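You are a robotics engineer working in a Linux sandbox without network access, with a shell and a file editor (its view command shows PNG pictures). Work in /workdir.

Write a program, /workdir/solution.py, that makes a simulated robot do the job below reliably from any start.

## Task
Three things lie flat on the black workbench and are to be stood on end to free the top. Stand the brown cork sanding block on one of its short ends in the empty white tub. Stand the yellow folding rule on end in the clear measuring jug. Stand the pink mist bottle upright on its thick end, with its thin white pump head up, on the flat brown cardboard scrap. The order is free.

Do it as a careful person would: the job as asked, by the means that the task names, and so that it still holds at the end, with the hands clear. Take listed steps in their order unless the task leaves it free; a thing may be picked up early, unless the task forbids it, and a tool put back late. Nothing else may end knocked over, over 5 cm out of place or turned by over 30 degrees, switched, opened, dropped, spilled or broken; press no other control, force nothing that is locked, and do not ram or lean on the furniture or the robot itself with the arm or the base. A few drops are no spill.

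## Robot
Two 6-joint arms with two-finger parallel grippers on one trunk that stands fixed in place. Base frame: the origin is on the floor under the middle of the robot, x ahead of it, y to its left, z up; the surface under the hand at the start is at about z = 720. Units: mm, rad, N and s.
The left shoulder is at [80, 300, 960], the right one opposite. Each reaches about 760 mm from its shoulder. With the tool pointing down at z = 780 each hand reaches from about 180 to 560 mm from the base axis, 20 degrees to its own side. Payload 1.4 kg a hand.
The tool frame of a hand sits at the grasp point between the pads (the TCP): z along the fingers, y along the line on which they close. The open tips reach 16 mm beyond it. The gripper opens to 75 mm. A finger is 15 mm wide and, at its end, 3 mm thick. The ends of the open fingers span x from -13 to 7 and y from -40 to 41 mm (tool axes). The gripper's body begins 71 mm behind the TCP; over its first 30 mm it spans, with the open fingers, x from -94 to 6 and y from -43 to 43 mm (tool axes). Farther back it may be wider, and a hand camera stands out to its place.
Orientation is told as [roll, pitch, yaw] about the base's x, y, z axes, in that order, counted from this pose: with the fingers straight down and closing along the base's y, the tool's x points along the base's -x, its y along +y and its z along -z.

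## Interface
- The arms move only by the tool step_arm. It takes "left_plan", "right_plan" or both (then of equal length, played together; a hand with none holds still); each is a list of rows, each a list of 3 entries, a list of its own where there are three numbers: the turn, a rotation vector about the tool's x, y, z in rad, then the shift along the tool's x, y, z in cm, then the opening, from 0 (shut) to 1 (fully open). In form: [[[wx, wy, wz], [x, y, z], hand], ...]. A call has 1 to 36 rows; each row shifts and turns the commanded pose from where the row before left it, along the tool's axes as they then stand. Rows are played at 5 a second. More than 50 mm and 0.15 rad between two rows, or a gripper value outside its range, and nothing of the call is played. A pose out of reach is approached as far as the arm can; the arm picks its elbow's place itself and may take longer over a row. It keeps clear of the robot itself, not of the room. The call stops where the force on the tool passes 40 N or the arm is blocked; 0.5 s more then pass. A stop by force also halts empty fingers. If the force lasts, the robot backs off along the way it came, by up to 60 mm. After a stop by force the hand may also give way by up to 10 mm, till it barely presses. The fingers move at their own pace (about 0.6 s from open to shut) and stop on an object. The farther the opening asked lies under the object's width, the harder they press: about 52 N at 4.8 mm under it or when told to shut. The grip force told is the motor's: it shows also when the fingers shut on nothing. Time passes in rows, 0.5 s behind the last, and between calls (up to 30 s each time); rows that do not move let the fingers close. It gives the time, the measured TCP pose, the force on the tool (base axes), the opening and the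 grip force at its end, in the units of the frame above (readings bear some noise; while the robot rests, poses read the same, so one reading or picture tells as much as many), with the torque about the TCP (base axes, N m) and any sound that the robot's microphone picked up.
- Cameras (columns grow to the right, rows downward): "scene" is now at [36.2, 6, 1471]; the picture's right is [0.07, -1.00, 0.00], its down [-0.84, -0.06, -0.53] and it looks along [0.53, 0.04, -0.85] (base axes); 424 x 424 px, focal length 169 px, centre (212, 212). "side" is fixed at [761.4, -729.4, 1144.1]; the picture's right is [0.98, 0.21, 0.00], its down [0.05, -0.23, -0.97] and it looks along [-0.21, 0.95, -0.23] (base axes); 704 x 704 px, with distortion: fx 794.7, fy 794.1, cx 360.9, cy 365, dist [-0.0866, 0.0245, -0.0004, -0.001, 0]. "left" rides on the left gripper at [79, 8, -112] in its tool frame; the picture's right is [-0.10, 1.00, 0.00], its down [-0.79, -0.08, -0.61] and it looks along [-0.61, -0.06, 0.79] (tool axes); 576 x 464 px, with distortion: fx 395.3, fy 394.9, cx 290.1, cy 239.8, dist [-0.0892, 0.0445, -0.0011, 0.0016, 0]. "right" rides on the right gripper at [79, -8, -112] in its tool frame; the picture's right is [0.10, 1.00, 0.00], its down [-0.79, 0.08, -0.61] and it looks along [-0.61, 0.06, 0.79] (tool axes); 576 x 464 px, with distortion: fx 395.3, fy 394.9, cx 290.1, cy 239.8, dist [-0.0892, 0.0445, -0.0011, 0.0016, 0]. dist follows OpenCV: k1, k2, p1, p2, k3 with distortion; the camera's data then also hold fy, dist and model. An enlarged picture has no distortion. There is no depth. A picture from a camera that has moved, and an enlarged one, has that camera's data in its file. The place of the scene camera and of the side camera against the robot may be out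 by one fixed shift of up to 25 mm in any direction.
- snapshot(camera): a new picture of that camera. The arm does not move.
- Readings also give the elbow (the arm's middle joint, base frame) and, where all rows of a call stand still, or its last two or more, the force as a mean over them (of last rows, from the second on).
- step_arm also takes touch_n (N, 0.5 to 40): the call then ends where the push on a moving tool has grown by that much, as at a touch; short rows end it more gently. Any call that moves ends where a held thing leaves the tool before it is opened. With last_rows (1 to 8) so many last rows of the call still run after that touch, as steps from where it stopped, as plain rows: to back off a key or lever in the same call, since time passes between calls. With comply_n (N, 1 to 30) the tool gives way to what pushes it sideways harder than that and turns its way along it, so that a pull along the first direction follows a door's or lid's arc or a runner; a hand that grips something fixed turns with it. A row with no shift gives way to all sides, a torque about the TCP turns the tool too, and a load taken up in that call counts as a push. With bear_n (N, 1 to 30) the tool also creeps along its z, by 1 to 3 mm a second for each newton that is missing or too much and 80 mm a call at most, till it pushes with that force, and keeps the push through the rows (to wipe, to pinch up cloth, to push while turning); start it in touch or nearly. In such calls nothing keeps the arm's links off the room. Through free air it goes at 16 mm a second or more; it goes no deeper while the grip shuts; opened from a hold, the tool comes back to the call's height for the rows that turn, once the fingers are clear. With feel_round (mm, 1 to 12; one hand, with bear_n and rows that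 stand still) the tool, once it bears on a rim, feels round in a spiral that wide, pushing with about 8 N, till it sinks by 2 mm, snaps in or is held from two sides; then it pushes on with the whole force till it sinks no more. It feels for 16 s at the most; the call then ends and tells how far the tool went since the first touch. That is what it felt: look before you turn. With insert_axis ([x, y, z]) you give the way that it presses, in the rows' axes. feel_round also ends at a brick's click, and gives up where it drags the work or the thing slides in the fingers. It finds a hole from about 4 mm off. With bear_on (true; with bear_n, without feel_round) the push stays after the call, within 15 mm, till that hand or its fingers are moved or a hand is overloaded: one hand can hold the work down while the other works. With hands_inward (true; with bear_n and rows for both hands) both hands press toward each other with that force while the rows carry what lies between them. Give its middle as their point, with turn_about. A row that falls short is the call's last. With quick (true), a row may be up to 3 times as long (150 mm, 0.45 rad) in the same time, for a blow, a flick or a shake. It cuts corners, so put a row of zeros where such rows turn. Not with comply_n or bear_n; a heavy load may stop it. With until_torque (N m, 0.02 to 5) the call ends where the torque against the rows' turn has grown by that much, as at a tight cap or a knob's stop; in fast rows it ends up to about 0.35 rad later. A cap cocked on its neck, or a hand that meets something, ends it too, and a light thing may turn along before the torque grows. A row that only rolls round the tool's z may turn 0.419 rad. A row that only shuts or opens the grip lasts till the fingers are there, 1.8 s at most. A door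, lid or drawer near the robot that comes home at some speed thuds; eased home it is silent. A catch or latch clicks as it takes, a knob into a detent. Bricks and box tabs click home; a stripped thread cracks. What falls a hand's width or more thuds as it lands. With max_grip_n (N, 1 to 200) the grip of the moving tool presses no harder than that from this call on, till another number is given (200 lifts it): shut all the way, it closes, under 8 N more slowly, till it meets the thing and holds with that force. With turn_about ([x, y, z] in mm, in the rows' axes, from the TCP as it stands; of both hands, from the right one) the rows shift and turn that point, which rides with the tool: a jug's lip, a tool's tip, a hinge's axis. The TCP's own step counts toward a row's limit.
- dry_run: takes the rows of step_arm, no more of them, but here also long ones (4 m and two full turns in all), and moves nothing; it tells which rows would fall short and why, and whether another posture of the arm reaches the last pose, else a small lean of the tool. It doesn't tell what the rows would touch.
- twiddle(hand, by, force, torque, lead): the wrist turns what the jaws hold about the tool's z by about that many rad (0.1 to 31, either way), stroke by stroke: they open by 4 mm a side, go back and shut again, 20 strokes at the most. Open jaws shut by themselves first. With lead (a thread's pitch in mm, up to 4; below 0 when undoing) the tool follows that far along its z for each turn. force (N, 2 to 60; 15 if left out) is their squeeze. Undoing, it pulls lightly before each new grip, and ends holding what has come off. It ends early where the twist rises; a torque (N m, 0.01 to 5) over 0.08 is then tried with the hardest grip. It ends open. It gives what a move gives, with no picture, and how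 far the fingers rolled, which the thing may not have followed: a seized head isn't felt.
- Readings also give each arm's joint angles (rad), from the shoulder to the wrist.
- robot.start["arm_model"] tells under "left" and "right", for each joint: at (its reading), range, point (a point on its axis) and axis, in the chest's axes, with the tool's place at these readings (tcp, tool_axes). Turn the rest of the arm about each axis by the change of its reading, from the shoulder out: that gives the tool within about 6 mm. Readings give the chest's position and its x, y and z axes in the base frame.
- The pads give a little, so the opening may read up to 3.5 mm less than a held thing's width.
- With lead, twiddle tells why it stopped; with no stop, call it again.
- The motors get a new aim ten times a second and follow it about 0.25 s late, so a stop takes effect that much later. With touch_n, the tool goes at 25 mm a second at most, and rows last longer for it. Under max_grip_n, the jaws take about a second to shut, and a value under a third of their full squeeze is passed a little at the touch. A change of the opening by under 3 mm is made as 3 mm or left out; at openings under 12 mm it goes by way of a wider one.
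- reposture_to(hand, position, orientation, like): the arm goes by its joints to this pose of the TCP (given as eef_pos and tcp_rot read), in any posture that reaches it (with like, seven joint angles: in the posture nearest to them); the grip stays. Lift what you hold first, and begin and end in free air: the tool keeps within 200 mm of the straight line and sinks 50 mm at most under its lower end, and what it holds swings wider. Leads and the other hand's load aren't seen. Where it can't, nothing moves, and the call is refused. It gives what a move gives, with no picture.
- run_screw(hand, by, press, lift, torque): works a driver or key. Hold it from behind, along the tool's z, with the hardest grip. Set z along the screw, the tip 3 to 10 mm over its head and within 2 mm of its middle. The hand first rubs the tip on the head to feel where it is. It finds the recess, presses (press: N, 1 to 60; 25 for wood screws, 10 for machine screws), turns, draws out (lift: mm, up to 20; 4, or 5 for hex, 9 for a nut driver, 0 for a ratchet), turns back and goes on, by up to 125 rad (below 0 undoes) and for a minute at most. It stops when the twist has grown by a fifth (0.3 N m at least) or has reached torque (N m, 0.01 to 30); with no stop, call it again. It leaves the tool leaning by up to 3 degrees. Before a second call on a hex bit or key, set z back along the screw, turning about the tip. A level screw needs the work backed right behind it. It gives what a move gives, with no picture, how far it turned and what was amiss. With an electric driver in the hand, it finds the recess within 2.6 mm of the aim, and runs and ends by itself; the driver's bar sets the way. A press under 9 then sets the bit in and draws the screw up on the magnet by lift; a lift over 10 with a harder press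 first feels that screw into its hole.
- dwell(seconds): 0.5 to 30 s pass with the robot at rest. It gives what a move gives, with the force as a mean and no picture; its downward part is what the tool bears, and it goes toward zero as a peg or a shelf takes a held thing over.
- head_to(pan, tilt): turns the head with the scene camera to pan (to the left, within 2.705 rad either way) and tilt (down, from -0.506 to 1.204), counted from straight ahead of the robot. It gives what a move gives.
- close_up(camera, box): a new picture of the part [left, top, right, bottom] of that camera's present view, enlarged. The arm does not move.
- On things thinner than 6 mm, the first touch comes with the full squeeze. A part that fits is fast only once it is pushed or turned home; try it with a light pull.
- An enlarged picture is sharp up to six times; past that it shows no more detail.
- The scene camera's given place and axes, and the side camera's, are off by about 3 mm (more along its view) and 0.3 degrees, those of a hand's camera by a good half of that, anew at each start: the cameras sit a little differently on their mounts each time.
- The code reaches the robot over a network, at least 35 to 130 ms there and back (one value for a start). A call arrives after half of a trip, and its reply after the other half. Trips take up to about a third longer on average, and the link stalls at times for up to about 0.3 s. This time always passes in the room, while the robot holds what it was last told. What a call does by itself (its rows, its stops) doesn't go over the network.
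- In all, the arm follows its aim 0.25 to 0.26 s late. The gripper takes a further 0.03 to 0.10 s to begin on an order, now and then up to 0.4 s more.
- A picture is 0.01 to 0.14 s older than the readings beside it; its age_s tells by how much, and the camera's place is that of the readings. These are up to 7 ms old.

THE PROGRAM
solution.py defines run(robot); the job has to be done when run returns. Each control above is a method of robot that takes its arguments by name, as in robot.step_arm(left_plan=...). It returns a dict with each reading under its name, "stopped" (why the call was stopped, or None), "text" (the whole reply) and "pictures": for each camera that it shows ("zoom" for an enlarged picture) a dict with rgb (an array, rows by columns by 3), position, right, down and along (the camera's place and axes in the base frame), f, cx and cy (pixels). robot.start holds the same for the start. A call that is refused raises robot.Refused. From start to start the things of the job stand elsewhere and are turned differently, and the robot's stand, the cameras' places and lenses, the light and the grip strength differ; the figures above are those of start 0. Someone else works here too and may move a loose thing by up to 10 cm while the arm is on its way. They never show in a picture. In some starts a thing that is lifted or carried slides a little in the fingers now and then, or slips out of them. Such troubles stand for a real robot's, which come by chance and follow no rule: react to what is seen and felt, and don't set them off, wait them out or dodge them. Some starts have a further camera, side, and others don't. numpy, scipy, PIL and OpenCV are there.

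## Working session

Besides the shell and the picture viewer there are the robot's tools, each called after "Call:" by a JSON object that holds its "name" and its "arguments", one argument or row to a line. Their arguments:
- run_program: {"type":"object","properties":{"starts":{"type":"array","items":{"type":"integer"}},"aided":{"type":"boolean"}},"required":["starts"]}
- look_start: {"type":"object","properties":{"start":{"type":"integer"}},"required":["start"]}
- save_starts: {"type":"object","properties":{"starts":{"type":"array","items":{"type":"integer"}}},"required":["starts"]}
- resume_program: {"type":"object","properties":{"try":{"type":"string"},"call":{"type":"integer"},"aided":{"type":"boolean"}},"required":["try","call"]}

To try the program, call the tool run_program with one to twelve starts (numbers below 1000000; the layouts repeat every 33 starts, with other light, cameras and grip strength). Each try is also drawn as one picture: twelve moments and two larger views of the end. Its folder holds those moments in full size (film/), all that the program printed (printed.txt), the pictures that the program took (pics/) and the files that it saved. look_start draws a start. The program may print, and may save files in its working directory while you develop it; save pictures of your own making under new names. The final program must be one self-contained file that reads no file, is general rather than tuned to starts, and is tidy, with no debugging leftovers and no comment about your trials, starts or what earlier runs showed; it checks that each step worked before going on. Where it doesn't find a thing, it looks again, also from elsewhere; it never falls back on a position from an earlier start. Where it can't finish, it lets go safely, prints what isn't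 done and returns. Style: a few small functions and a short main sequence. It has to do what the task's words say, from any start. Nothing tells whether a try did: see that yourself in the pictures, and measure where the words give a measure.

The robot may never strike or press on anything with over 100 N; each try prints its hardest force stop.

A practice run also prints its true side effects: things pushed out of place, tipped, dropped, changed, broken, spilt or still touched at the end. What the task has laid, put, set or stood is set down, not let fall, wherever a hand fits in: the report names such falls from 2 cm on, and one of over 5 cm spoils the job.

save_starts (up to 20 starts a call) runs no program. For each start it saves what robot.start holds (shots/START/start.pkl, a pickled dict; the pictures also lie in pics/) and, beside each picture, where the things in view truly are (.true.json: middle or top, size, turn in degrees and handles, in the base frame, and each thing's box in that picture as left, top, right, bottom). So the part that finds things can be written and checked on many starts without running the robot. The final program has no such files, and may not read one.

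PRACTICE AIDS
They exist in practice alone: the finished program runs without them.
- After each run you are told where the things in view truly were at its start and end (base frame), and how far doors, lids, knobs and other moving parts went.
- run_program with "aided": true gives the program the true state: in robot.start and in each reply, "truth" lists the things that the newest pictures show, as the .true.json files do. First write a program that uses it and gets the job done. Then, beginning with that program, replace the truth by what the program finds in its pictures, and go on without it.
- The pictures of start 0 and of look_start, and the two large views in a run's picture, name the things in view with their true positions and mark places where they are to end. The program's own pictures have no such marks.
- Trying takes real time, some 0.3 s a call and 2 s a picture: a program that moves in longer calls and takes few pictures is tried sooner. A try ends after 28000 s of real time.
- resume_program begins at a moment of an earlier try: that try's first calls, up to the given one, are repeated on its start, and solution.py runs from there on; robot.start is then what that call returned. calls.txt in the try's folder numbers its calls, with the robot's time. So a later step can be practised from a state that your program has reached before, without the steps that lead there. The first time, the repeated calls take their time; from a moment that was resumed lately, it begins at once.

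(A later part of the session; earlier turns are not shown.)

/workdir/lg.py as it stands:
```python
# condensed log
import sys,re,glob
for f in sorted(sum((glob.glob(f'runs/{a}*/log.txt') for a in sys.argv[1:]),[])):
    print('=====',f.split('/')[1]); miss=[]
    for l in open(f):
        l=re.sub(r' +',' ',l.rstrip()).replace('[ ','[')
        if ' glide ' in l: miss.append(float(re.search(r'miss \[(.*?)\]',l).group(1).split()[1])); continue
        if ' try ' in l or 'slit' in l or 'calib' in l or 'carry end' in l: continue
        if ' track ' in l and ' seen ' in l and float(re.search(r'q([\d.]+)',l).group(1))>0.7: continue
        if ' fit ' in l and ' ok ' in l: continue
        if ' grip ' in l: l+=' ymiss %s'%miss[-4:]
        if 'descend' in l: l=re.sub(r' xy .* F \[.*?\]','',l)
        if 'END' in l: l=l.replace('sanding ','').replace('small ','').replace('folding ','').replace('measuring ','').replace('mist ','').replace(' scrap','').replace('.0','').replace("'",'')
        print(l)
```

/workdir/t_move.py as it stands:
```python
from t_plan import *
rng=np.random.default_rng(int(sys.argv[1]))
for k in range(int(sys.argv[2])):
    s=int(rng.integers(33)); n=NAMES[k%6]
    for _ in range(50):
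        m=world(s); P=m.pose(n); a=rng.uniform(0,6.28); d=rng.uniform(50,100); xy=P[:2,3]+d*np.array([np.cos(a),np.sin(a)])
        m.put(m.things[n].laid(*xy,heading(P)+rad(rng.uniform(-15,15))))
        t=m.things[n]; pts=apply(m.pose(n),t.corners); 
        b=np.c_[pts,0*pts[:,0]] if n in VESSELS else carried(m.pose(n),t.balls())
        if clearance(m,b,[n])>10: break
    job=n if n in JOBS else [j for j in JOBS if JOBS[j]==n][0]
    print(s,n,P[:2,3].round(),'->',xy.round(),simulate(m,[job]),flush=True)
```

Call:
{"name": "run_program", "arguments": {
  "starts": [63,109,110,111,112,113],
  "aided": true
}}

```text
start 63: the program ran to its end; ended at 389 s after 289 calls; force stops 0; side effects: none; picture: runs/016_start63/film.png
truly, at the start (base frame, mm): sanding block middle [584.0, 75.0, 735.0], turned 163.0 degrees; small tub middle [768.0, -82.0, 770.0], turned 3.0 degrees; folding rule middle [676.0, 347.0, 737.0], turned -114.0 degrees; measuring jug middle [785.0, 121.0, 792.0], turned -21.0 degrees; mist bottle middle [450.0, -4.0, 737.0], turned 0.0 degrees; cardboard scrap middle [507.0, 311.0, 722.0], turned 139.0 degrees; lid middle [545.0, -390.0, 768.0], turned -90.0 degrees; waxing sponge middle [550.0, -290.0, 735.0]; body butter jar middle [545.0, -390.0, 745.0], turned -90.0 degrees; tin of wax middle [555.0, -180.0, 740.0], turned -90.0 degrees; lid middle [545.0, -500.0, 864.0], turned -90.0 degrees; mist button middle [450.0, -86.0, 737.0], slid to -0.0 (shut 0.0, open 5.0); hair spray can middle [545.0, -500.0, 797.0], turned -90.0 degrees; comb middle [635.0, -290.0, 722.0], turned -85.0 degrees; pump head middle [450.0, -18.0, 737.0], turned 0.0 degrees; spray cleaner trigger middle [725.0, -200.0, 900.0],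 turned to -0.0 degrees (shut 0.0, open 20.0)
truly, at the end (base frame, mm): sanding block middle [765.0, -90.0, 779.0], turned 133.0 degrees; small tub middle [768.0, -88.0, 770.0], turned 4.0 degrees; folding rule middle [778.0, 124.0, 841.0], turned -22.0 degrees; measuring jug middle [785.0, 121.0, 792.0], turned -21.0 degrees; mist bottle middle [512.0, 315.0, 778.0], turned 142.0 degrees; cardboard scrap middle [508.0, 311.0, 722.0], turned 139.0 degrees; mist button middle [512.0, 315.0, 860.0], slid to -0.0 (shut 0.0, open 5.0); lid middle [545.0, -500.0, 864.0], turned -90.0 degrees; pump head middle [512.0, 315.0, 792.0], turned 142.0 degrees; hair spray can middle [545.0, -500.0, 797.0], turned -90.0 degrees; lid middle [545.0, -390.0, 768.0], turned -90.0 degrees; body butter jar middle [545.0, -390.0, 745.0], turned -90.0 degrees
truly, parts that move: mist button slides from 0 (shut) to 5 (open) mm: -0 at the start, -0 to -0 on the way, -0 at the end; spray cleaner trigger turns from 0 (shut) to 20 (open) degrees: -0 at the start, -0 to -0 on the way, -0 at the end; plywood drawer slides from 0 (shut) to 190 (open) mm: 0 at the start, 0 to 0 on the way, 0 at the end
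advance: the block is not under the hand

start 109: the program ran to its end; ended at 441 s after 325 calls; force stops 0; side effects: none; picture: runs/016_start109/film.png
truly, at the start (base frame, mm): sanding block middle [610.0, 66.0, 735.0], turned -27.0 degrees; small tub middle [684.0, -148.0, 770.0], turned -169.0 degrees; folding rule middle [645.0, 342.0, 737.0], turned 8.0 degrees; measuring jug middle [798.0, 110.0, 792.0], turned -172.0 degrees; mist bottle middle [450.0, -54.0, 737.0], turned 0.0 degrees; cardboard scrap middle [601.0, 229.0, 722.0], turned -37.0 degrees; waxing sponge middle [550.0, -340.0, 735.0]; tin of wax middle [555.0, -230.0, 740.0], turned -90.0 degrees; mist button middle [450.0, -136.0, 737.0], slid to -0.0 (shut 0.0, open 5.0); lid middle [545.0, -440.0, 768.0], turned -90.0 degrees; body butter jar middle [545.0, -440.0, 745.0], turned -90.0 degrees; pump head middle [450.0, -68.0, 737.0], turned 0.0 degrees; lid middle [545.0, -550.0, 864.0], turned -90.0 degrees; comb middle [635.0, -340.0, 722.0], turned -85.0 degrees; hair spray can middle [545.0, -550.0, 797.0], turned -90.0 degrees; spray cleaner trigger middle [725.0, -250.0, 900.0], turned to -0.0 degrees (shut 0.0, open 20.0)
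truly, at the end (base frame, mm): sanding block middle [686.0, -148.0, 779.0], turned 136.0 degrees; small tub middle [684.0, -148.0, 770.0], turned -169.0 degrees; folding rule middle [801.0, 117.0, 841.0], turned -8.0 degrees; measuring jug middle [798.0, 110.0, 792.0], turned -172.0 degrees; mist bottle middle [604.0, 232.0, 778.0], turned 82.0 degrees; cardboard scrap middle [601.0, 229.0, 722.0], turned -37.0 degrees; lid middle [545.0, -550.0, 864.0], turned -90.0 degrees; hair spray can middle [545.0, -550.0, 797.0], turned -90.0 degrees; lid middle [545.0, -440.0, 768.0], turned -90.0 degrees; body butter jar middle [545.0, -440.0, 745.0], turned -90.0 degrees; waxing sponge middle [550.0, -340.0, 735.0]
truly, parts that move: mist button slides from 0 (shut) to 5 (open) mm: -0 at the start, -0 to -0 on the way, -0 at the end; spray cleaner trigger turns from 0 (shut) to 20 (open) degrees: -0 at the start, -0 to -0 on the way, -0 at the end; plywood drawer slides from 0 (shut) to 190 (open) mm: 0 at the start, 0 to 0 on the way, 0 at the end
advance: the block is not under the hand

start 110: the program ran to its end; ended at 343 s after 259 calls; force stops 0; side effects: none; picture: runs/016_start110/film.png
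truly, at the start (base frame, mm): sanding block middle [588.0, 28.0, 735.0], turned -83.0 degrees; small tub middle [635.0, -111.0, 770.0], turned 105.0 degrees; folding rule middle [526.0, 357.0, 737.0], turned 173.0 degrees; measuring jug middle [742.0, 105.0, 792.0], turned -110.0 degrees; mist bottle middle [350.0, -54.0, 737.0], turned 0.0 degrees; cardboard scrap middle [442.0, 223.0, 722.0], turned -88.0 degrees; waxing sponge middle [450.0, -340.0, 735.0]; tin of wax middle [455.0, -230.0, 740.0], turned -90.0 degrees; lid middle [445.0, -440.0, 768.0], turned -90.0 degrees; body butter jar middle [445.0, -440.0, 745.0], turned -90.0 degrees; comb middle [535.0, -340.0, 722.0], turned -85.0 degrees; mist button middle [350.0, -136.0, 737.0], slid to -0.0 (shut 0.0, open 5.0); spray cleaner trigger middle [625.0, -250.0, 900.0], turned to -0.0 degrees (shut 0.0, open 20.0); spray cleaner middle [630.0, -280.0, 832.0], turned -80.0 degrees; pump head middle [350.0, -68.0, 737.0], turned 0.0 degrees; lid middle [445.0, -550.0, 864.0], turned -90.0 degrees
truly, at the end (base frame, mm): sanding block middle [638.0, -111.0, 779.0], turned -113.0 degrees; small tub middle [635.0, -111.0, 770.0], turned 105.0 degrees; folding rule middle [744.0, 121.0, 841.0], turned 23.0 degrees; measuring jug middle [742.0, 105.0, 792.0], turned -110.0 degrees; mist bottle middle [442.0, 221.0, 778.0], turned 144.0 degrees; cardboard scrap middle [442.0, 223.0, 722.0], turned -88.0 degrees; lid middle [445.0, -550.0, 864.0], turned -90.0 degrees; hair spray can middle [445.0, -550.0, 797.0], turned -90.0 degrees; lid middle [445.0, -440.0, 768.0], turned -90.0 degrees; body butter jar middle [445.0, -440.0, 745.0], turned -90.0 degrees; waxing sponge middle [450.0, -340.0, 735.0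]; lid middle [535.0, -565.0, 794.0], turned -90.0 degrees; mist button middle [442.0, 221.0, 860.0], slid to -0.0 (shut 0.0, open 5.0); pump head middle [442.0, 221.0, 792.0], turned 144.0 degrees; oil dropper bottle middle [535.0, -565.0, 760.0], turned -90.0 degrees; tin of wax middle [455.0, -230.0, 740.0], turned -90.0 degrees
truly, parts that move: mist button slides from 0 (shut) to 5 (open) mm: -0 at the start, -0 to -0 on the way, -0 at the end; spray cleaner trigger turns from 0 (shut) to 20 (open) degrees: -0 at the start, -0 to -0 on the way, -0 at the end; plywood drawer slides from 0 (shut) to 190 (open) mm: 0 at the start, 0 to 0 on the way, 0 at the end
advance: the block is not under the hand

start 111: the program ran to its end; ended at 344 s after 250 calls; force stops 0; side effects: none; picture: runs/016_start111/film.png
truly, at the start (base frame, mm): sanding block middle [451.0, 55.0, 735.0], turned 13.0 degrees; small tub middle [756.0, -98.0, 770.0], turned 114.0 degrees; folding rule middle [578.0, 241.0, 737.0], turned -89.0 degrees; measuring jug middle [719.0, 94.0, 792.0], turned 168.0 degrees; mist bottle middle [400.0, -54.0, 737.0], turned 0.0 degrees; cardboard scrap middle [495.0, 195.0, 722.0], turned -64.0 degrees; waxing sponge middle [500.0, -340.0, 735.0]; tin of wax middle [505.0, -230.0, 740.0], turned -90.0 degrees; lid middle [495.0, -440.0, 768.0], turned -90.0 degrees; mist button middle [400.0, -136.0, 737.0], slid to -0.0 (shut 0.0, open 5.0); body butter jar middle [495.0, -440.0, 745.0], turned -90.0 degrees; pump head middle [400.0, -68.0, 737.0], turned 0.0 degrees; comb middle [585.0, -340.0, 722.0], turned -85.0 degrees; lid middle [495.0, -550.0, 864.0], turned -90.0 degrees; spray cleaner trigger middle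 [675.0, -250.0, 900.0], turned to -0.0 degrees (shut 0.0, open 20.0); hair spray can middle [495.0, -550.0, 797.0], turned -90.0 degrees
truly, at the end (base frame, mm): sanding block middle [761.0, -97.0, 779.0], turned -115.0 degrees; small tub middle [756.0, -98.0, 770.0], turned 114.0 degrees; folding rule middle [741.0, 91.0, 841.0], turned 17.0 degrees; measuring jug middle [719.0, 94.0, 792.0], turned 168.0 degrees; mist bottle middle [497.0, 193.0, 778.0], turned 138.0 degrees; cardboard scrap middle [495.0, 195.0, 722.0], turned -64.0 degrees; lid middle [495.0, -550.0, 864.0], turned -90.0 degrees; hair spray can middle [495.0, -550.0, 797.0], turned -90.0 degrees; lid middle [495.0, -440.0, 768.0], turned -90.0 degrees; body butter jar middle [495.0, -440.0, 745.0], turned -90.0 degrees; waxing sponge middle [500.0, -340.0, 735.0]; lid middle [585.0, -565.0, 794.0], turned -90.0 degrees; oil dropper bottle middle [585.0, -565.0, 760.0], turned -90.0 degrees; mist button middle [497.0, 193.0, 860.0], slid to -0.0 (shut 0.0, open 5.0); small scrubbing brush middle [495.0, 743.0, 737.0], turned 2.0 degrees; pump head middle [497.0, 193.0, 792.0], turned 138.0 degrees
truly, parts that move: mist button slides from 0 (shut) to 5 (open) mm: -0 at the start, -0 to -0 on the way, -0 at the end; spray cleaner trigger turns from 0 (shut) to 20 (open) degrees: -0 at the start, -0 to -0 on the way, -0 at the end; plywood drawer slides from 0 (shut) to 190 (open) mm: 0 at the start, 0 to 0 on the way, 0 at the end
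advance: the block is not under the hand

start 112: the program ran to its end; ended at 335 s after 240 calls; force stops 0; side effects: none; picture: runs/016_start112/film.png
truly, at the start (base frame, mm): sanding block middle [607.0, 35.0, 735.0], turned 27.0 degrees; small tub middle [769.0, -64.0, 770.0], turned 124.0 degrees; folding rule middle [655.0, 375.0, 737.0], turned -110.0 degrees; measuring jug middle [793.0, 154.0, 792.0], turned 167.0 degrees; mist bottle middle [450.0, -4.0, 737.0], turned 0.0 degrees; cardboard scrap middle [487.0, 159.0, 722.0], turned -176.0 degrees; lid middle [545.0, -390.0, 768.0], turned -90.0 degrees; waxing sponge middle [550.0, -290.0, 735.0]; body butter jar middle [545.0, -390.0, 745.0], turned -90.0 degrees; lid middle [545.0, -500.0, 864.0], turned -90.0 degrees; tin of wax middle [555.0, -180.0, 740.0], turned -90.0 degrees; hair spray can middle [545.0, -500.0, 797.0], turned -90.0 degrees; mist button middle [450.0, -86.0, 737.0], slid to -0.0 (shut 0.0, open 5.0); comb middle [635.0, -290.0, 722.0], turned -85.0 degrees; pump head middle [450.0, -18.0, 737.0], turned 0.0 degrees; spray cleaner trigger middle [725.0, -200.0, 900.0], turned to -0.0 degrees (shut 0.0, open 20.0)
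truly, at the end (base frame, mm): sanding block middle [770.0, -67.0, 779.0], turned -91.0 degrees; small tub middle [768.0, -64.0, 770.0], turned 125.0 degrees; folding rule middle [790.0, 154.0, 841.0], turned 178.0 degrees; measuring jug middle [793.0, 154.0, 792.0], turned 167.0 degrees; mist bottle middle [488.0, 156.0, 778.0], turned 138.0 degrees; cardboard scrap middle [487.0, 159.0, 722.0], turned -176.0 degrees; lid middle [545.0, -500.0, 864.0], turned -90.0 degrees; hair spray can middle [545.0, -500.0, 797.0], turned -90.0 degrees; lid middle [545.0, -390.0, 768.0], turned -90.0 degrees; body butter jar middle [545.0, -390.0, 745.0], turned -90.0 degrees; lid middle [635.0, -515.0, 794.0], turned -90.0 degrees; waxing sponge middle [550.0, -290.0, 735.0]
truly, parts that move: mist button slides from 0 (shut) to 5 (open) mm: -0 at the start, -0 to -0 on the way, -0 at the end; spray cleaner trigger turns from 0 (shut) to 20 (open) degrees: -0 at the start, -0 to -0 on the way, -0 at the end; plywood drawer slides from 0 (shut) to 190 (open) mm: 0 at the start, 0 to 0 on the way, 0 at the end

start 113: the program ran to its end; ended at 313 s after 240 calls; force stops 0; side effects: none; picture: runs/016_start113/film.png
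truly, at the start (base frame, mm): sanding block middle [500.0, 16.0, 735.0], turned 92.0 degrees; small tub middle [651.0, -41.0, 770.0], turned -90.0 degrees; folding rule middle [568.0, 414.0, 737.0], turned -140.0 degrees; measuring jug middle [735.0, 123.0, 792.0], turned 174.0 degrees; mist bottle middle [400.0, -4.0, 737.0], turned 0.0 degrees; cardboard scrap middle [432.0, 175.0, 722.0], turned 106.0 degrees; lid middle [495.0, -390.0, 768.0], turned -90.0 degrees; waxing sponge middle [500.0, -290.0, 735.0]; body butter jar middle [495.0, -390.0, 745.0], turned -90.0 degrees; tin of wax middle [505.0, -180.0, 740.0], turned -90.0 degrees; lid middle [495.0, -500.0, 864.0], turned -90.0 degrees; hair spray can middle [495.0, -500.0, 797.0], turned -90.0 degrees; comb middle [585.0, -290.0, 722.0], turned -85.0 degrees; mist button middle [400.0, -86.0, 737.0], slid to -0.0 (shut 0.0, open 5.0); pump head middle [400.0, -18.0, 737.0], turned 0.0 degrees; spray cleaner trigger middle [675.0, -200.0, 900.0], turned to -0.0 degrees (shut 0.0, open 20.0)
truly, at the end (base frame, mm): sanding block middle [654.0, -44.0, 779.0], turned -113.0 degrees; small tub middle [651.0, -41.0, 770.0], turned -90.0 degrees; folding rule middle [756.0, 121.0, 841.0], turned 162.0 degrees; measuring jug middle [735.0, 123.0, 792.0], turned 174.0 degrees; mist bottle middle [427.0, 174.0, 778.0], turned 143.0 degrees; cardboard scrap middle [432.0, 175.0, 722.0], turned 106.0 degrees; lid middle [495.0, -500.0, 864.0], turned -90.0 degrees; hair spray can middle [495.0, -500.0, 797.0], turned -90.0 degrees; lid middle [495.0, -390.0, 768.0], turned -90.0 degrees; body butter jar middle [495.0, -390.0, 745.0], turned -90.0 degrees; mist button middle [427.0, 174.0, 860.0], slid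 to -0.0 (shut 0.0, open 5.0); pump head middle [427.0, 174.0, 792.0], turned 143.0 degrees; lid middle [585.0, -515.0, 794.0], turned -90.0 degrees; waxing sponge middle [500.0, -290.0, 735.0]; oil dropper bottle middle [585.0, -515.0, 760.0], turned -90.0 degrees
truly, parts that move: mist button slides from 0 (shut) to 5 (open) mm: -0 at the start, -0 to -0 on the way, -0 at the end; spray cleaner trigger turns from 0 (shut) to 20 (open) degrees: -0 at the start, -0 to -0 on the way, -0 at the end; plywood drawer slides from 0 (shut) to 190 (open) mm: 0 at the start, 0 to 0 on the way, 0 at the end
```

```bash
cd /workdir; python lg.py 016 | cut -c1-210; wc -l p1.txt; grep '!!' p1.txt
```

```text
===== 016_start109
[19 p11] fit left jug NO q0.49 s2 err [-0.2 -1. 0.5] tilt 0/0
[19 p11] fit left tub NO q0.56 s1 err [-2.7 -0.6 0. ] tilt 0/0
[19 p11] fit left tub NO q0.56 s1 err [-2.7 -0.6 0. ] tilt 0/0
[28 p17] fit right cardboard NO q0.29 s3 err [2.6 0.5 0.1] tilt 0/0
[29 p17] PLAN block left fetch a-30 b0 u39 c1.70 [610.7 66.6]
[41 p22] grip block width 61.1 ymiss [-0.7, -0.5, -0.4, 0.0]
[57 p28] descend 5.3 lag z [-1.3 0.2 0.6 0.6 5.1 8.8] err [-1.9 -1.7 3.6] tilt 2/0
[59 p30] fit scene rule NO q0.56 s0 err [2.6 -4. 0. ] tilt 0/0
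[59 p30] fit scene rule NO q0.56 s0 err [2.6 -4. 0. ] tilt 0/0
[64 p32] PLAN block right direct a35 b0 u-49 c0.34 [342.6 -40.4]
[69 p35] TRUTH sanding block [342.0, -39.0, 735.0] -> [366.0, 9.0, 735.0] -75.0 0
[70 p36] track right block None q0.00 s0 err [-23.6 -48.2 -0. ] tilt 0/0
[70 p36] SETBACK the block is not under the hand
[74 p38] track scene block moved q1.00 s0 err [0.4 -1.1 -0. ] tilt 0/0
[74 p38] PLAN block left fetch a0 b0 u0 c1.53 [366.4 7.9]
[78 p41] track scene tub moved q1.00 s0 err [-0.3 -2.7 0. ] tilt 0/0
[78 p41] fit scene rule NO q0.40 s0 err [3. -2.9 0. ] tilt 0/0
[78 p41] fit scene rule NO q0.39 s0 err [3. -2.9 0. ] tilt 0/0
[78 p41] PLAN block right fetch a0 b0 u0 c1.52 [366.3 7.6]
[91 p46] grip block width 61.1 ymiss [0.4, -0.7, -0.2, 0.4]
[108 p52] descend -0.7 lag z [1.9 0.1 0.1 -0.6 -0.4 3.2 6.9] err [-0. 0.1 -0.6] tilt 0/0
[115 p56] PLAN block right direct a35 b0 u-49 c0.31 [339.2 -40.5]
[128 p61] grip block width 61.1 ymiss [-0.1, 2.5, 2.9, 1.6]
[151 p67] descend -0.2 lag z [-6.9 -4.6 0.6 0.2 -1.2 0.5 1. 1.1 0.8 0.6 0.6 2.7 6.6] err [4.7 -0.6 -0.9] tilt 92/89
[160 p72] PLAN rule left fetch a-25 b0 u-52 c2.65 [648.5 340.8]
[173 p77] grip rule width 16.6 ymiss [-0.1, 0.2, -0.7, -1.1]
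[190 p83] descend 1.0 lag z [0.1 0.5 1.7 1.6 2.2 4.9 8.8] err [1.9 0.6 1.3] tilt 1/0
[198 p88] PLAN rule left direct a-5 b0 u-80 c1.23 [503.3 320.1]
[210 p93] grip rule width 16.6 ymiss [0.1, -0.3, 0.3, -0.1]
[236 p99] descend 1.5 lag z [-1. 1.4 -0.6 0.3 -0.8 -2.8 -1.4 2.9 -2. 0.4 0.4 1.7 4.4 0.6 5.6 8.4] err [3.3 -2.7 1.3] tilt 91/89
[246 p105] PLAN bottle right fetch a0 b0 u0 c1.30 [451.2 -52.3]
[259 p110] grip bottle width 34.2 ymiss [-0.1, 1.3, -0.3, 0.2]
[275 p116] descend 2.7 lag z [-3.7 0.2 2.4 0.5 3.1 6.8] err [3.1 0.1 0.3] tilt 92/1
[284 p122] PLAN bottle left direct a30 b0 u-22 c0.10 [420.9 -40.1]
[298 p127] grip bottle width 34.2 ymiss [1.1, -0.5, 0.1, 0.0]
[314 p133] descend 1.9 lag z [0.9 -0.3 -0.7 -0.8 1.7 5.9] err [2.8 -0.9 1.3] tilt 2/89
[325 p140] END {block: ([686, -148, 779], 90), tub: ([684, -148, 770], 0), rule: ([801, 117, 841], 90), jug: ([798, 110, 792], 0), bottle: ([604, 232, 778], 0), cardboard: ([601, 229, 722], 0)}
===== 016_start110
[29 p17] PLAN block left direct a25 b0 u48 c1.51 [587.8 22.4]
[35 p20] TRUTH sanding block [588.0, 28.0, 735.0] -> [519.0, -10.0, 735.0] -81.0 0
[36 p21] fit left block NO q0.18 s123 err [68.5 34.8 -0.3] tilt 0/0
[36 p21] track left block None q0.18 s123 err [68.5 34.8 -0.3] tilt 0/0
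[36 p21] SETBACK the block is not under the hand
[41 p23] track scene block moved q1.00 s0 err [-0.8 -2.8 -0. ] tilt 0/0
[41 p23] PLAN block left fetch a-25 b0 u21 c1.66 [518.2 -12.8]
[54 p28] grip block width 61.1 ymiss [-1.1, 1.7, -0.1, 0.6]
[70 p34] descend 1.5 lag z [-1.6 -0.4 -0.1 -0.1 1.7 5. ] err [0.9 -3.6 0.8] tilt 2/0
[77 p38] PLAN block right direct a30 b0 u49 c0.36 [417.7 80.2]
[90 p43] grip block width 61.1 ymiss [0.2, 1.2, 0.2, 0.9]
[113 p49] descend -3.0 lag z [-1.6 0.6 0.9 1.5 0.4 0.1 -0.3 -0.9 -0.2 0. -1.7 0.7 4.9] err [2.9 -0.6 -2.5] tilt 91/89
[122 p54] PLAN rule left fetch a-5 b0 u1 c1.25 [525.9 353.3]
[135 p59] grip rule width 16.6 ymiss [-0.1, -0.2, 0.6, 0.4]
[154 p65] descend -8.7 lag z [-2. -0.4 1. 0.2 1.3 0.2 -0.3 3.3 7.3] err [6.7 -1.2 -8.6] tilt 3/0
[162 p70] PLAN rule left direct a0 b0 u-81 c0.05 [530.4 358.8]
[176 p75] grip rule width 16.6 ymiss [-0.9, 1.6, 0.9, 0.8]
[208 p85] descend -1.3 lag z [0.8 7.7 1.6 1.8 -0.2 1.1 0.5 -0.1 -0.5 -0.3 -1. -4.5 -3.5 -1.3 2. 5.8] err [3. -4.6 -1.5] tilt 92/89
[218 p91] PLAN bottle right direct a25 b0 u-30 c1.28 [350.9 -55.2]
[232 p96] grip bottle width 34.4 ymiss [1.1, -1.3, -2.6, -1.0]
[248 p102] descend 5.3 lag z [-1. -2.1 -2. 0.7 4.7 8.6] err [-1.2 0.7 4.5] tilt 1/89
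[259 p109] END {block: ([638, -111, 779], 90), tub: ([635, -111, 770], 0), rule: ([744, 121, 841], 90), jug: ([742, 105, 792], 0), bottle: ([442, 221, 778], 0), cardboard: ([442, 223, 722], 0)}
===== 016_start111
[28 p17] fit right cardboard NO q0.56 s3 err [0.8 0.9 0. ] tilt 0/0
[28 p17] fit right cardboard NO q0.56 s3 err [0.8 0.9 0. ] tilt 0/0
[29 p17] PLAN block left fetch a-5 b0 u-1 c1.81 [450.8 55.9]
[34 p20] TRUTH sanding block [451.0, 55.0, 735.0] -> [404.0, 80.0, 735.0] 15.0 0
[35 p21] track left block moved q0.99 s2 err [1. -0.3 0. ] tilt 0/0
[35 p21] SETBACK the block is not under the hand
[39 p23] PLAN block left fetch a0 b0 u0 c1.80 [404.8 80.1]
[51 p28] grip block width 61.2 ymiss [-0.1, -0.0, -1.3, -1.0]
[68 p34] descend 0.0 lag z [0.2 0.7 0.7 0.9 0.5 3.8 7.8] err [1.1 -0.5 0.2] tilt 0/0
[75 p38] PLAN block right direct a15 b0 u-46 c0.60 [379.4 121.7]
[89 p43] grip block width 61.2 ymiss [-0.6, 1.7, 1.1, 0.7]
[114 p49] descend -0.7 lag z [-3.7 2.7 -1.8 0.9 -0.6 1.1 -0. -4.3 -3.3 1. 1.4 1.9 1. 4.7 9. ] err [3.2 -0. -1. ] tilt 93/88
[123 p54] PLAN rule left fetch a0 b-10 u0 c1.49 [578.6 239.2]
[136 p59] grip rule width 16.4 ymiss [-0.0, -1.4, 0.1, -0.9]
[153 p65] descend -0.1 lag z [-2.4 1.1 0.7 1.3 2.6 4.5 7.7] err [1.4 0.3 -0.9] tilt 1/0
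[161 p70] PLAN rule left direct a15 b0 u-84 c0.11 [502.6 400.7]
[173 p75] grip rule width 16.4 ymiss [0.2, -1.3, -1.2, -2.2]
[199 p81] descend 0.5 lag z [-3.4 -0.1 -1.6 -2.7 1.1 0.9 0.2 -3.5 4. -2.9 1. 1.7 1.9 3.4 4.9 8.3] err [1.7 -2.2 0.3] tilt 91/89
[209 p87] PLAN bottle right direct a25 b0 u-30 c0.47 [399.9 -52.6]
[223 p92] grip bottle width 34.2 ymiss [-0.1, -0.1, -6.0, -2.6]
[239 p98] descend 2.5 lag z [-3. -2.7 -5.6 -1.7 1.5 5.7] err [-2.2 1.8 1.7] tilt 1/89
[250 p105] END {block: ([761, -97, 779], 90), tub: ([756, -98, 770], 0), rule: ([741, 91, 841], 90), jug: ([719, 94, 792], 0), bottle: ([497, 193, 778], 0), cardboard: ([495, 195, 722], 0)}
===== 016_start112
[29 p17] PLAN block right fetch a-35 b-5 u-39 c3.85 [608.9 33.4]
[41 p22] grip block width 62.7 ymiss [-0.7, 0.4, -0.5, -0.7]
[57 p28] descend 1.3 lag z [-0.7 -1.3 -1.9 -1.4 1.8 5.5] err [0.1 0.4 0.8] tilt 1/0
[64 p32] PLAN block right direct a10 b0 u-45 c1.78 [342.7 -40.3]
[79 p37] grip block width 61.0 ymiss [1.1, -1.8, -1.2, 1.2]
[103 p43] descend 3.6 lag z [-7.2 4.6 -1. -4.3 -2.6 1.7 -3.6 0.6 -3.9 1.5 -0.9 3.1 3.9 8.2] err [1.8 3.4 3. ] tilt 91/88
[112 p48] PLAN rule left fetch a20 b15 u-51 c2.88 [656.4 377.6]
[126 p53] grip rule width 16.5 ymiss [-0.9, 0.1, 2.3, 0.6]
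[143 p59] descend -0.7 lag z [-2.5 -0.5 1.1 1.7 1.9 3.6 7.1] err [1.6 0.2 -0.6] tilt 1/0
[151 p64] PLAN rule left direct a5 b0 u-82 c1.13 [542.4 362.6]
[166 p69] grip rule width 16.5 ymiss [0.4, 2.0, 1.5, 0.3]
[190 p75] descend 6.8 lag z [-8.8 -1.6 -1.9 -2.3 -1.9 1.7 -1.7 -0.8 1.8 -1.5 2.6 0. 2.3 6.4] err [0.8 2.2 6.4] tilt 91/89
[200 p81] PLAN bottle right direct a30 b0 u-31 c0.60 [451.8 -0.7]
[214 p86] grip bottle width 34.2 ymiss [0.9, -2.0, -0.2, 0.2]
[229 p92] descend 6.1 lag z [0.6 0.4 0.1 2.5 5.8] err [-1.2 2.9 6.3] tilt 1/89
[240 p99] END {block: ([770, -67, 779], 90), tub: ([768, -64, 770], 0), rule: ([790, 154, 841], 90), jug: ([793, 154, 792], 0), bottle: ([488, 156, 778], 0), cardboard: ([487, 159, 722], 0)}
===== 016_start113
[29 p17] PLAN block left direct a30 b0 u49 c0.70 [498.6 18.2]
[41 p22] grip block width 61.0 ymiss [0.6, -2.1, 0.8, -2.1]
[64 p28] descend -1.2 lag z [-1.3 -1.2 2.9 1.4 0.4 1.2 0.8 -0.3 0.1 -0.2 -1.1 2. 5.4] err [3.2 -0.6 -1.8] tilt 92/88
[73 p33] PLAN rule left fetch a-15 b0 u-3 c1.34 [568.3 413.3]
[86 p38] grip rule width 16.5 ymiss [1.0, -1.7, 0.5, 0.4]
[104 p44] descend -3.9 lag z [-1.4 -2.5 -1.6 -0.4 -0.6 0.6 4.1 7.7] err [1.5 1.6 -3.7] tilt 2/0
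[112 p49] PLAN rule left direct a15 b0 u-84 c0.10 [536.7 396.2]
[126 p54] grip rule width 16.5 ymiss [-1.0, 2.4, 2.4, -0.4]
[151 p60] descend 2.0 lag z [-5.5 0.5 -0.4 1.1 -0.5 -1.9 -0.9 -2.4 1.5 1. -0.2 1.4 -1. 1.8 5.4] err [1.8 -2. 1.7] tilt 91/89
[161 p66] PLAN bottle left fetch a0 b0 u0 c1.30 [401.2 -3.8]
[174 p71] grip bottle width 34.2 ymiss [0.9, 0.3, -0.2, 0.7]
[191 p77] descend 0.9 lag z [-0.1 1.5 0.9 0.2 1.2 4.9 8.7] err [1.3 -1.7 0.2] tilt 89/0
[200 p83] PLAN bottle right direct a30 b0 u-22 c0.10 [340.2 39.9]
[213 p88] grip bottle width 34.3 ymiss [0.8, 1.2, 0.2, -0.5]
[229 p94] descend 2.5 lag z [-0.6 -0.5 -1. -0.5 2.1 5.7] err [3.5 -0.4 2.8] tilt 1/89
[240 p101] END {block: ([654, -44, 779], 90), tub: ([651, -41, 770], 0), rule: ([756, 121, 841], 90), jug: ([735, 123, 792], 0), bottle: ([427, 174, 778], 0), cardboard: ([432, 175, 722], 0)}
===== 016_start63
[29 p17] PLAN block left fetch a-20 b0 u20 c2.71 [583. 73.2]
[34 p20] TRUTH sanding block [584.0, 75.0, 735.0] -> [570.0, 2.0, 735.0] 166.0 0
[35 p21] track left block moved q1.00 s2 err [1.2 -4.5 -0. ] tilt 0/0
[35 p21] SETBACK the block is not under the hand
[39 p23] PLAN block left fetch a-25 b0 u38 c2.89 [570.2 -2. ]
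[43 p26] fit scene rule NO q0.45 s0 err [0.5 -5.5 -0. ] tilt 0/0
[43 p26] fit scene rule NO q0.53 s0 err [0.5 -5.5 -0. ] tilt 0/0
[51 p28] grip block width 61.1 ymiss [-0.5, -0.6, -0.2, 1.0]
[66 p34] descend 5.7 lag z [0.1 -0.1 0.6 1.5 5.5] err [-2.9 -2.3 4. ] tilt 2/0
[73 p38] PLAN block right direct a10 b0 u-45 c1.59 [342.9 -39.8]
[88 p43] grip block width 61.4 ymiss [1.9, -2.7, 1.3, -2.9]
[113 p49] descend 0.6 lag z [-4.2 -0.7 -0.8 -0.7 1. -0.5 -2. -1.5 -1.3 -0.7 -3.6 2.1 0.5 5.3 8.8] err [2.7 -3.4 -0.8] tilt 91/88
[116 p51] TRUTH small tub [770.0, -81.0, 770.0] -> [769.0, -86.0, 770.0] 6.0 0
[121 p53] fit scene tub NO q0.46 s0 err [0.7 1.5 -0. ] tilt 0/0
[121 p53] fit scene tub NO q0.46 s0 err [0.7 1.5 -0. ] tilt 0/0
[122 p54] PLAN rule left fetch a25 b10 u-52 c1.68 [678.2 343.2]
[136 p59] grip rule width 16.5 ymiss [0.9, 1.0, 1.1, -2.5]
[151 p65] descend 5.5 lag z [-2.1 -0.9 -1.1 1.5 5.2] err [-1.5 -2.1 5.7] tilt 1/0
[159 p70] PLAN rule left direct a-5 b0 u-80 c0.09 [506. 443.6]
[171 p75] grip rule width 16.5 ymiss [-0.8, -0.7, -0.6, 1.0]
[197 p81] descend 1.8 lag z [-5. 1.4 -2.6 0.2 1.3 0.4 -0.5 0.8 0.3 -1.4 0.9 -1.7 -2.1 1. 4.2 8.6] err [1.2 -2.7 0.8] tilt 92/88
[207 p87] PLAN bottle left fetch a-5 b0 u16 c1.47 [450.2 -3.7]
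[223 p92] grip bottle width 34.3 ymiss [0.2, -1.3, -0.8, 1.1]
[240 p98] descend 1.3 lag z [-0.3 2.1 0.9 1.1 1.5 5.3 8.5] err [0.3 1. 0.4] tilt 89/0
[249 p104] PLAN bottle left direct a30 b0 u-22 c0.26 [422.2 156.4]
[261 p109] grip bottle width 34.3 ymiss [-1.2, -1.6, -2.4, -1.3]
[278 p115] descend 0.9 lag z [-2.2 -0.4 -0.7 -0. 0.9 4.9 8.6] err [-0.8 -1. 0.5] tilt 1/88
[289 p122] END {block: ([765, -90, 779], 90), tub: ([768, -88, 770], 0), rule: ([778, 124, 841], 90), jug: ([785, 121, 792], 0), bottle: ([512, 315, 778], 0), cardboard: ([508, 311, 722], 0)}
180 p1.txt
30 tub [768. -82.] -> [820.   1.]  |  !! there is no room to reach the tub
26 tub [749. -79.] -> [810. -94.]  |  !! there is no room to reach the tub
30 tub [768. -82.] -> [858. -56.]  |  !! there is no room to reach the tub
6 block [641.  99.] -> [667.  56.]  |  !! no hand can get at the block
28 jug [762.  93.] -> [819.  19.]  |  !! there is no room to reach the jug
```

```bash
cd /workdir && sed -i 's/n=NAMES\[k%6\]/n=sys.argv[3] if len(sys.argv)>3 else NAMES[k%6]/' t_move.py && (OMP_NUM_THREADS=1 nohup python t_move.py 2 300 block > p2.txt 2>&1 &) ; sort -t'c' -k1 p1.txt | awk '{m=0; for(i=1;i<=NF;i++) if($i ~ /^c[0-9]/){v=substr($i,2)+0; if(v>m)m=v}; if(m>3.2) print}' | cut -c1-170
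```

```text
2 tub [749. -63.] -> [ 796. -113.]  | l* a-20 b-5 u-37 c4.18 e47(2.84 e93)v > r a10 b0 u-45 c2.84 e63(2.72 e21)vv
29 jug [746.  97.] -> [834.  74.]  | l* a0 b15 u0 c5.63 e50(4.04 e75)v > l a-10 b0 u-95 c4.04 e52(3.75 e12)vv
6 tub [ 670. -104.] -> [ 718. -129.]  | l* a-30 b15 u39 c3.93 e27(0.48 e100)v > r a25 b0 u48 c0.41 e70(0.27 e47)vv
```

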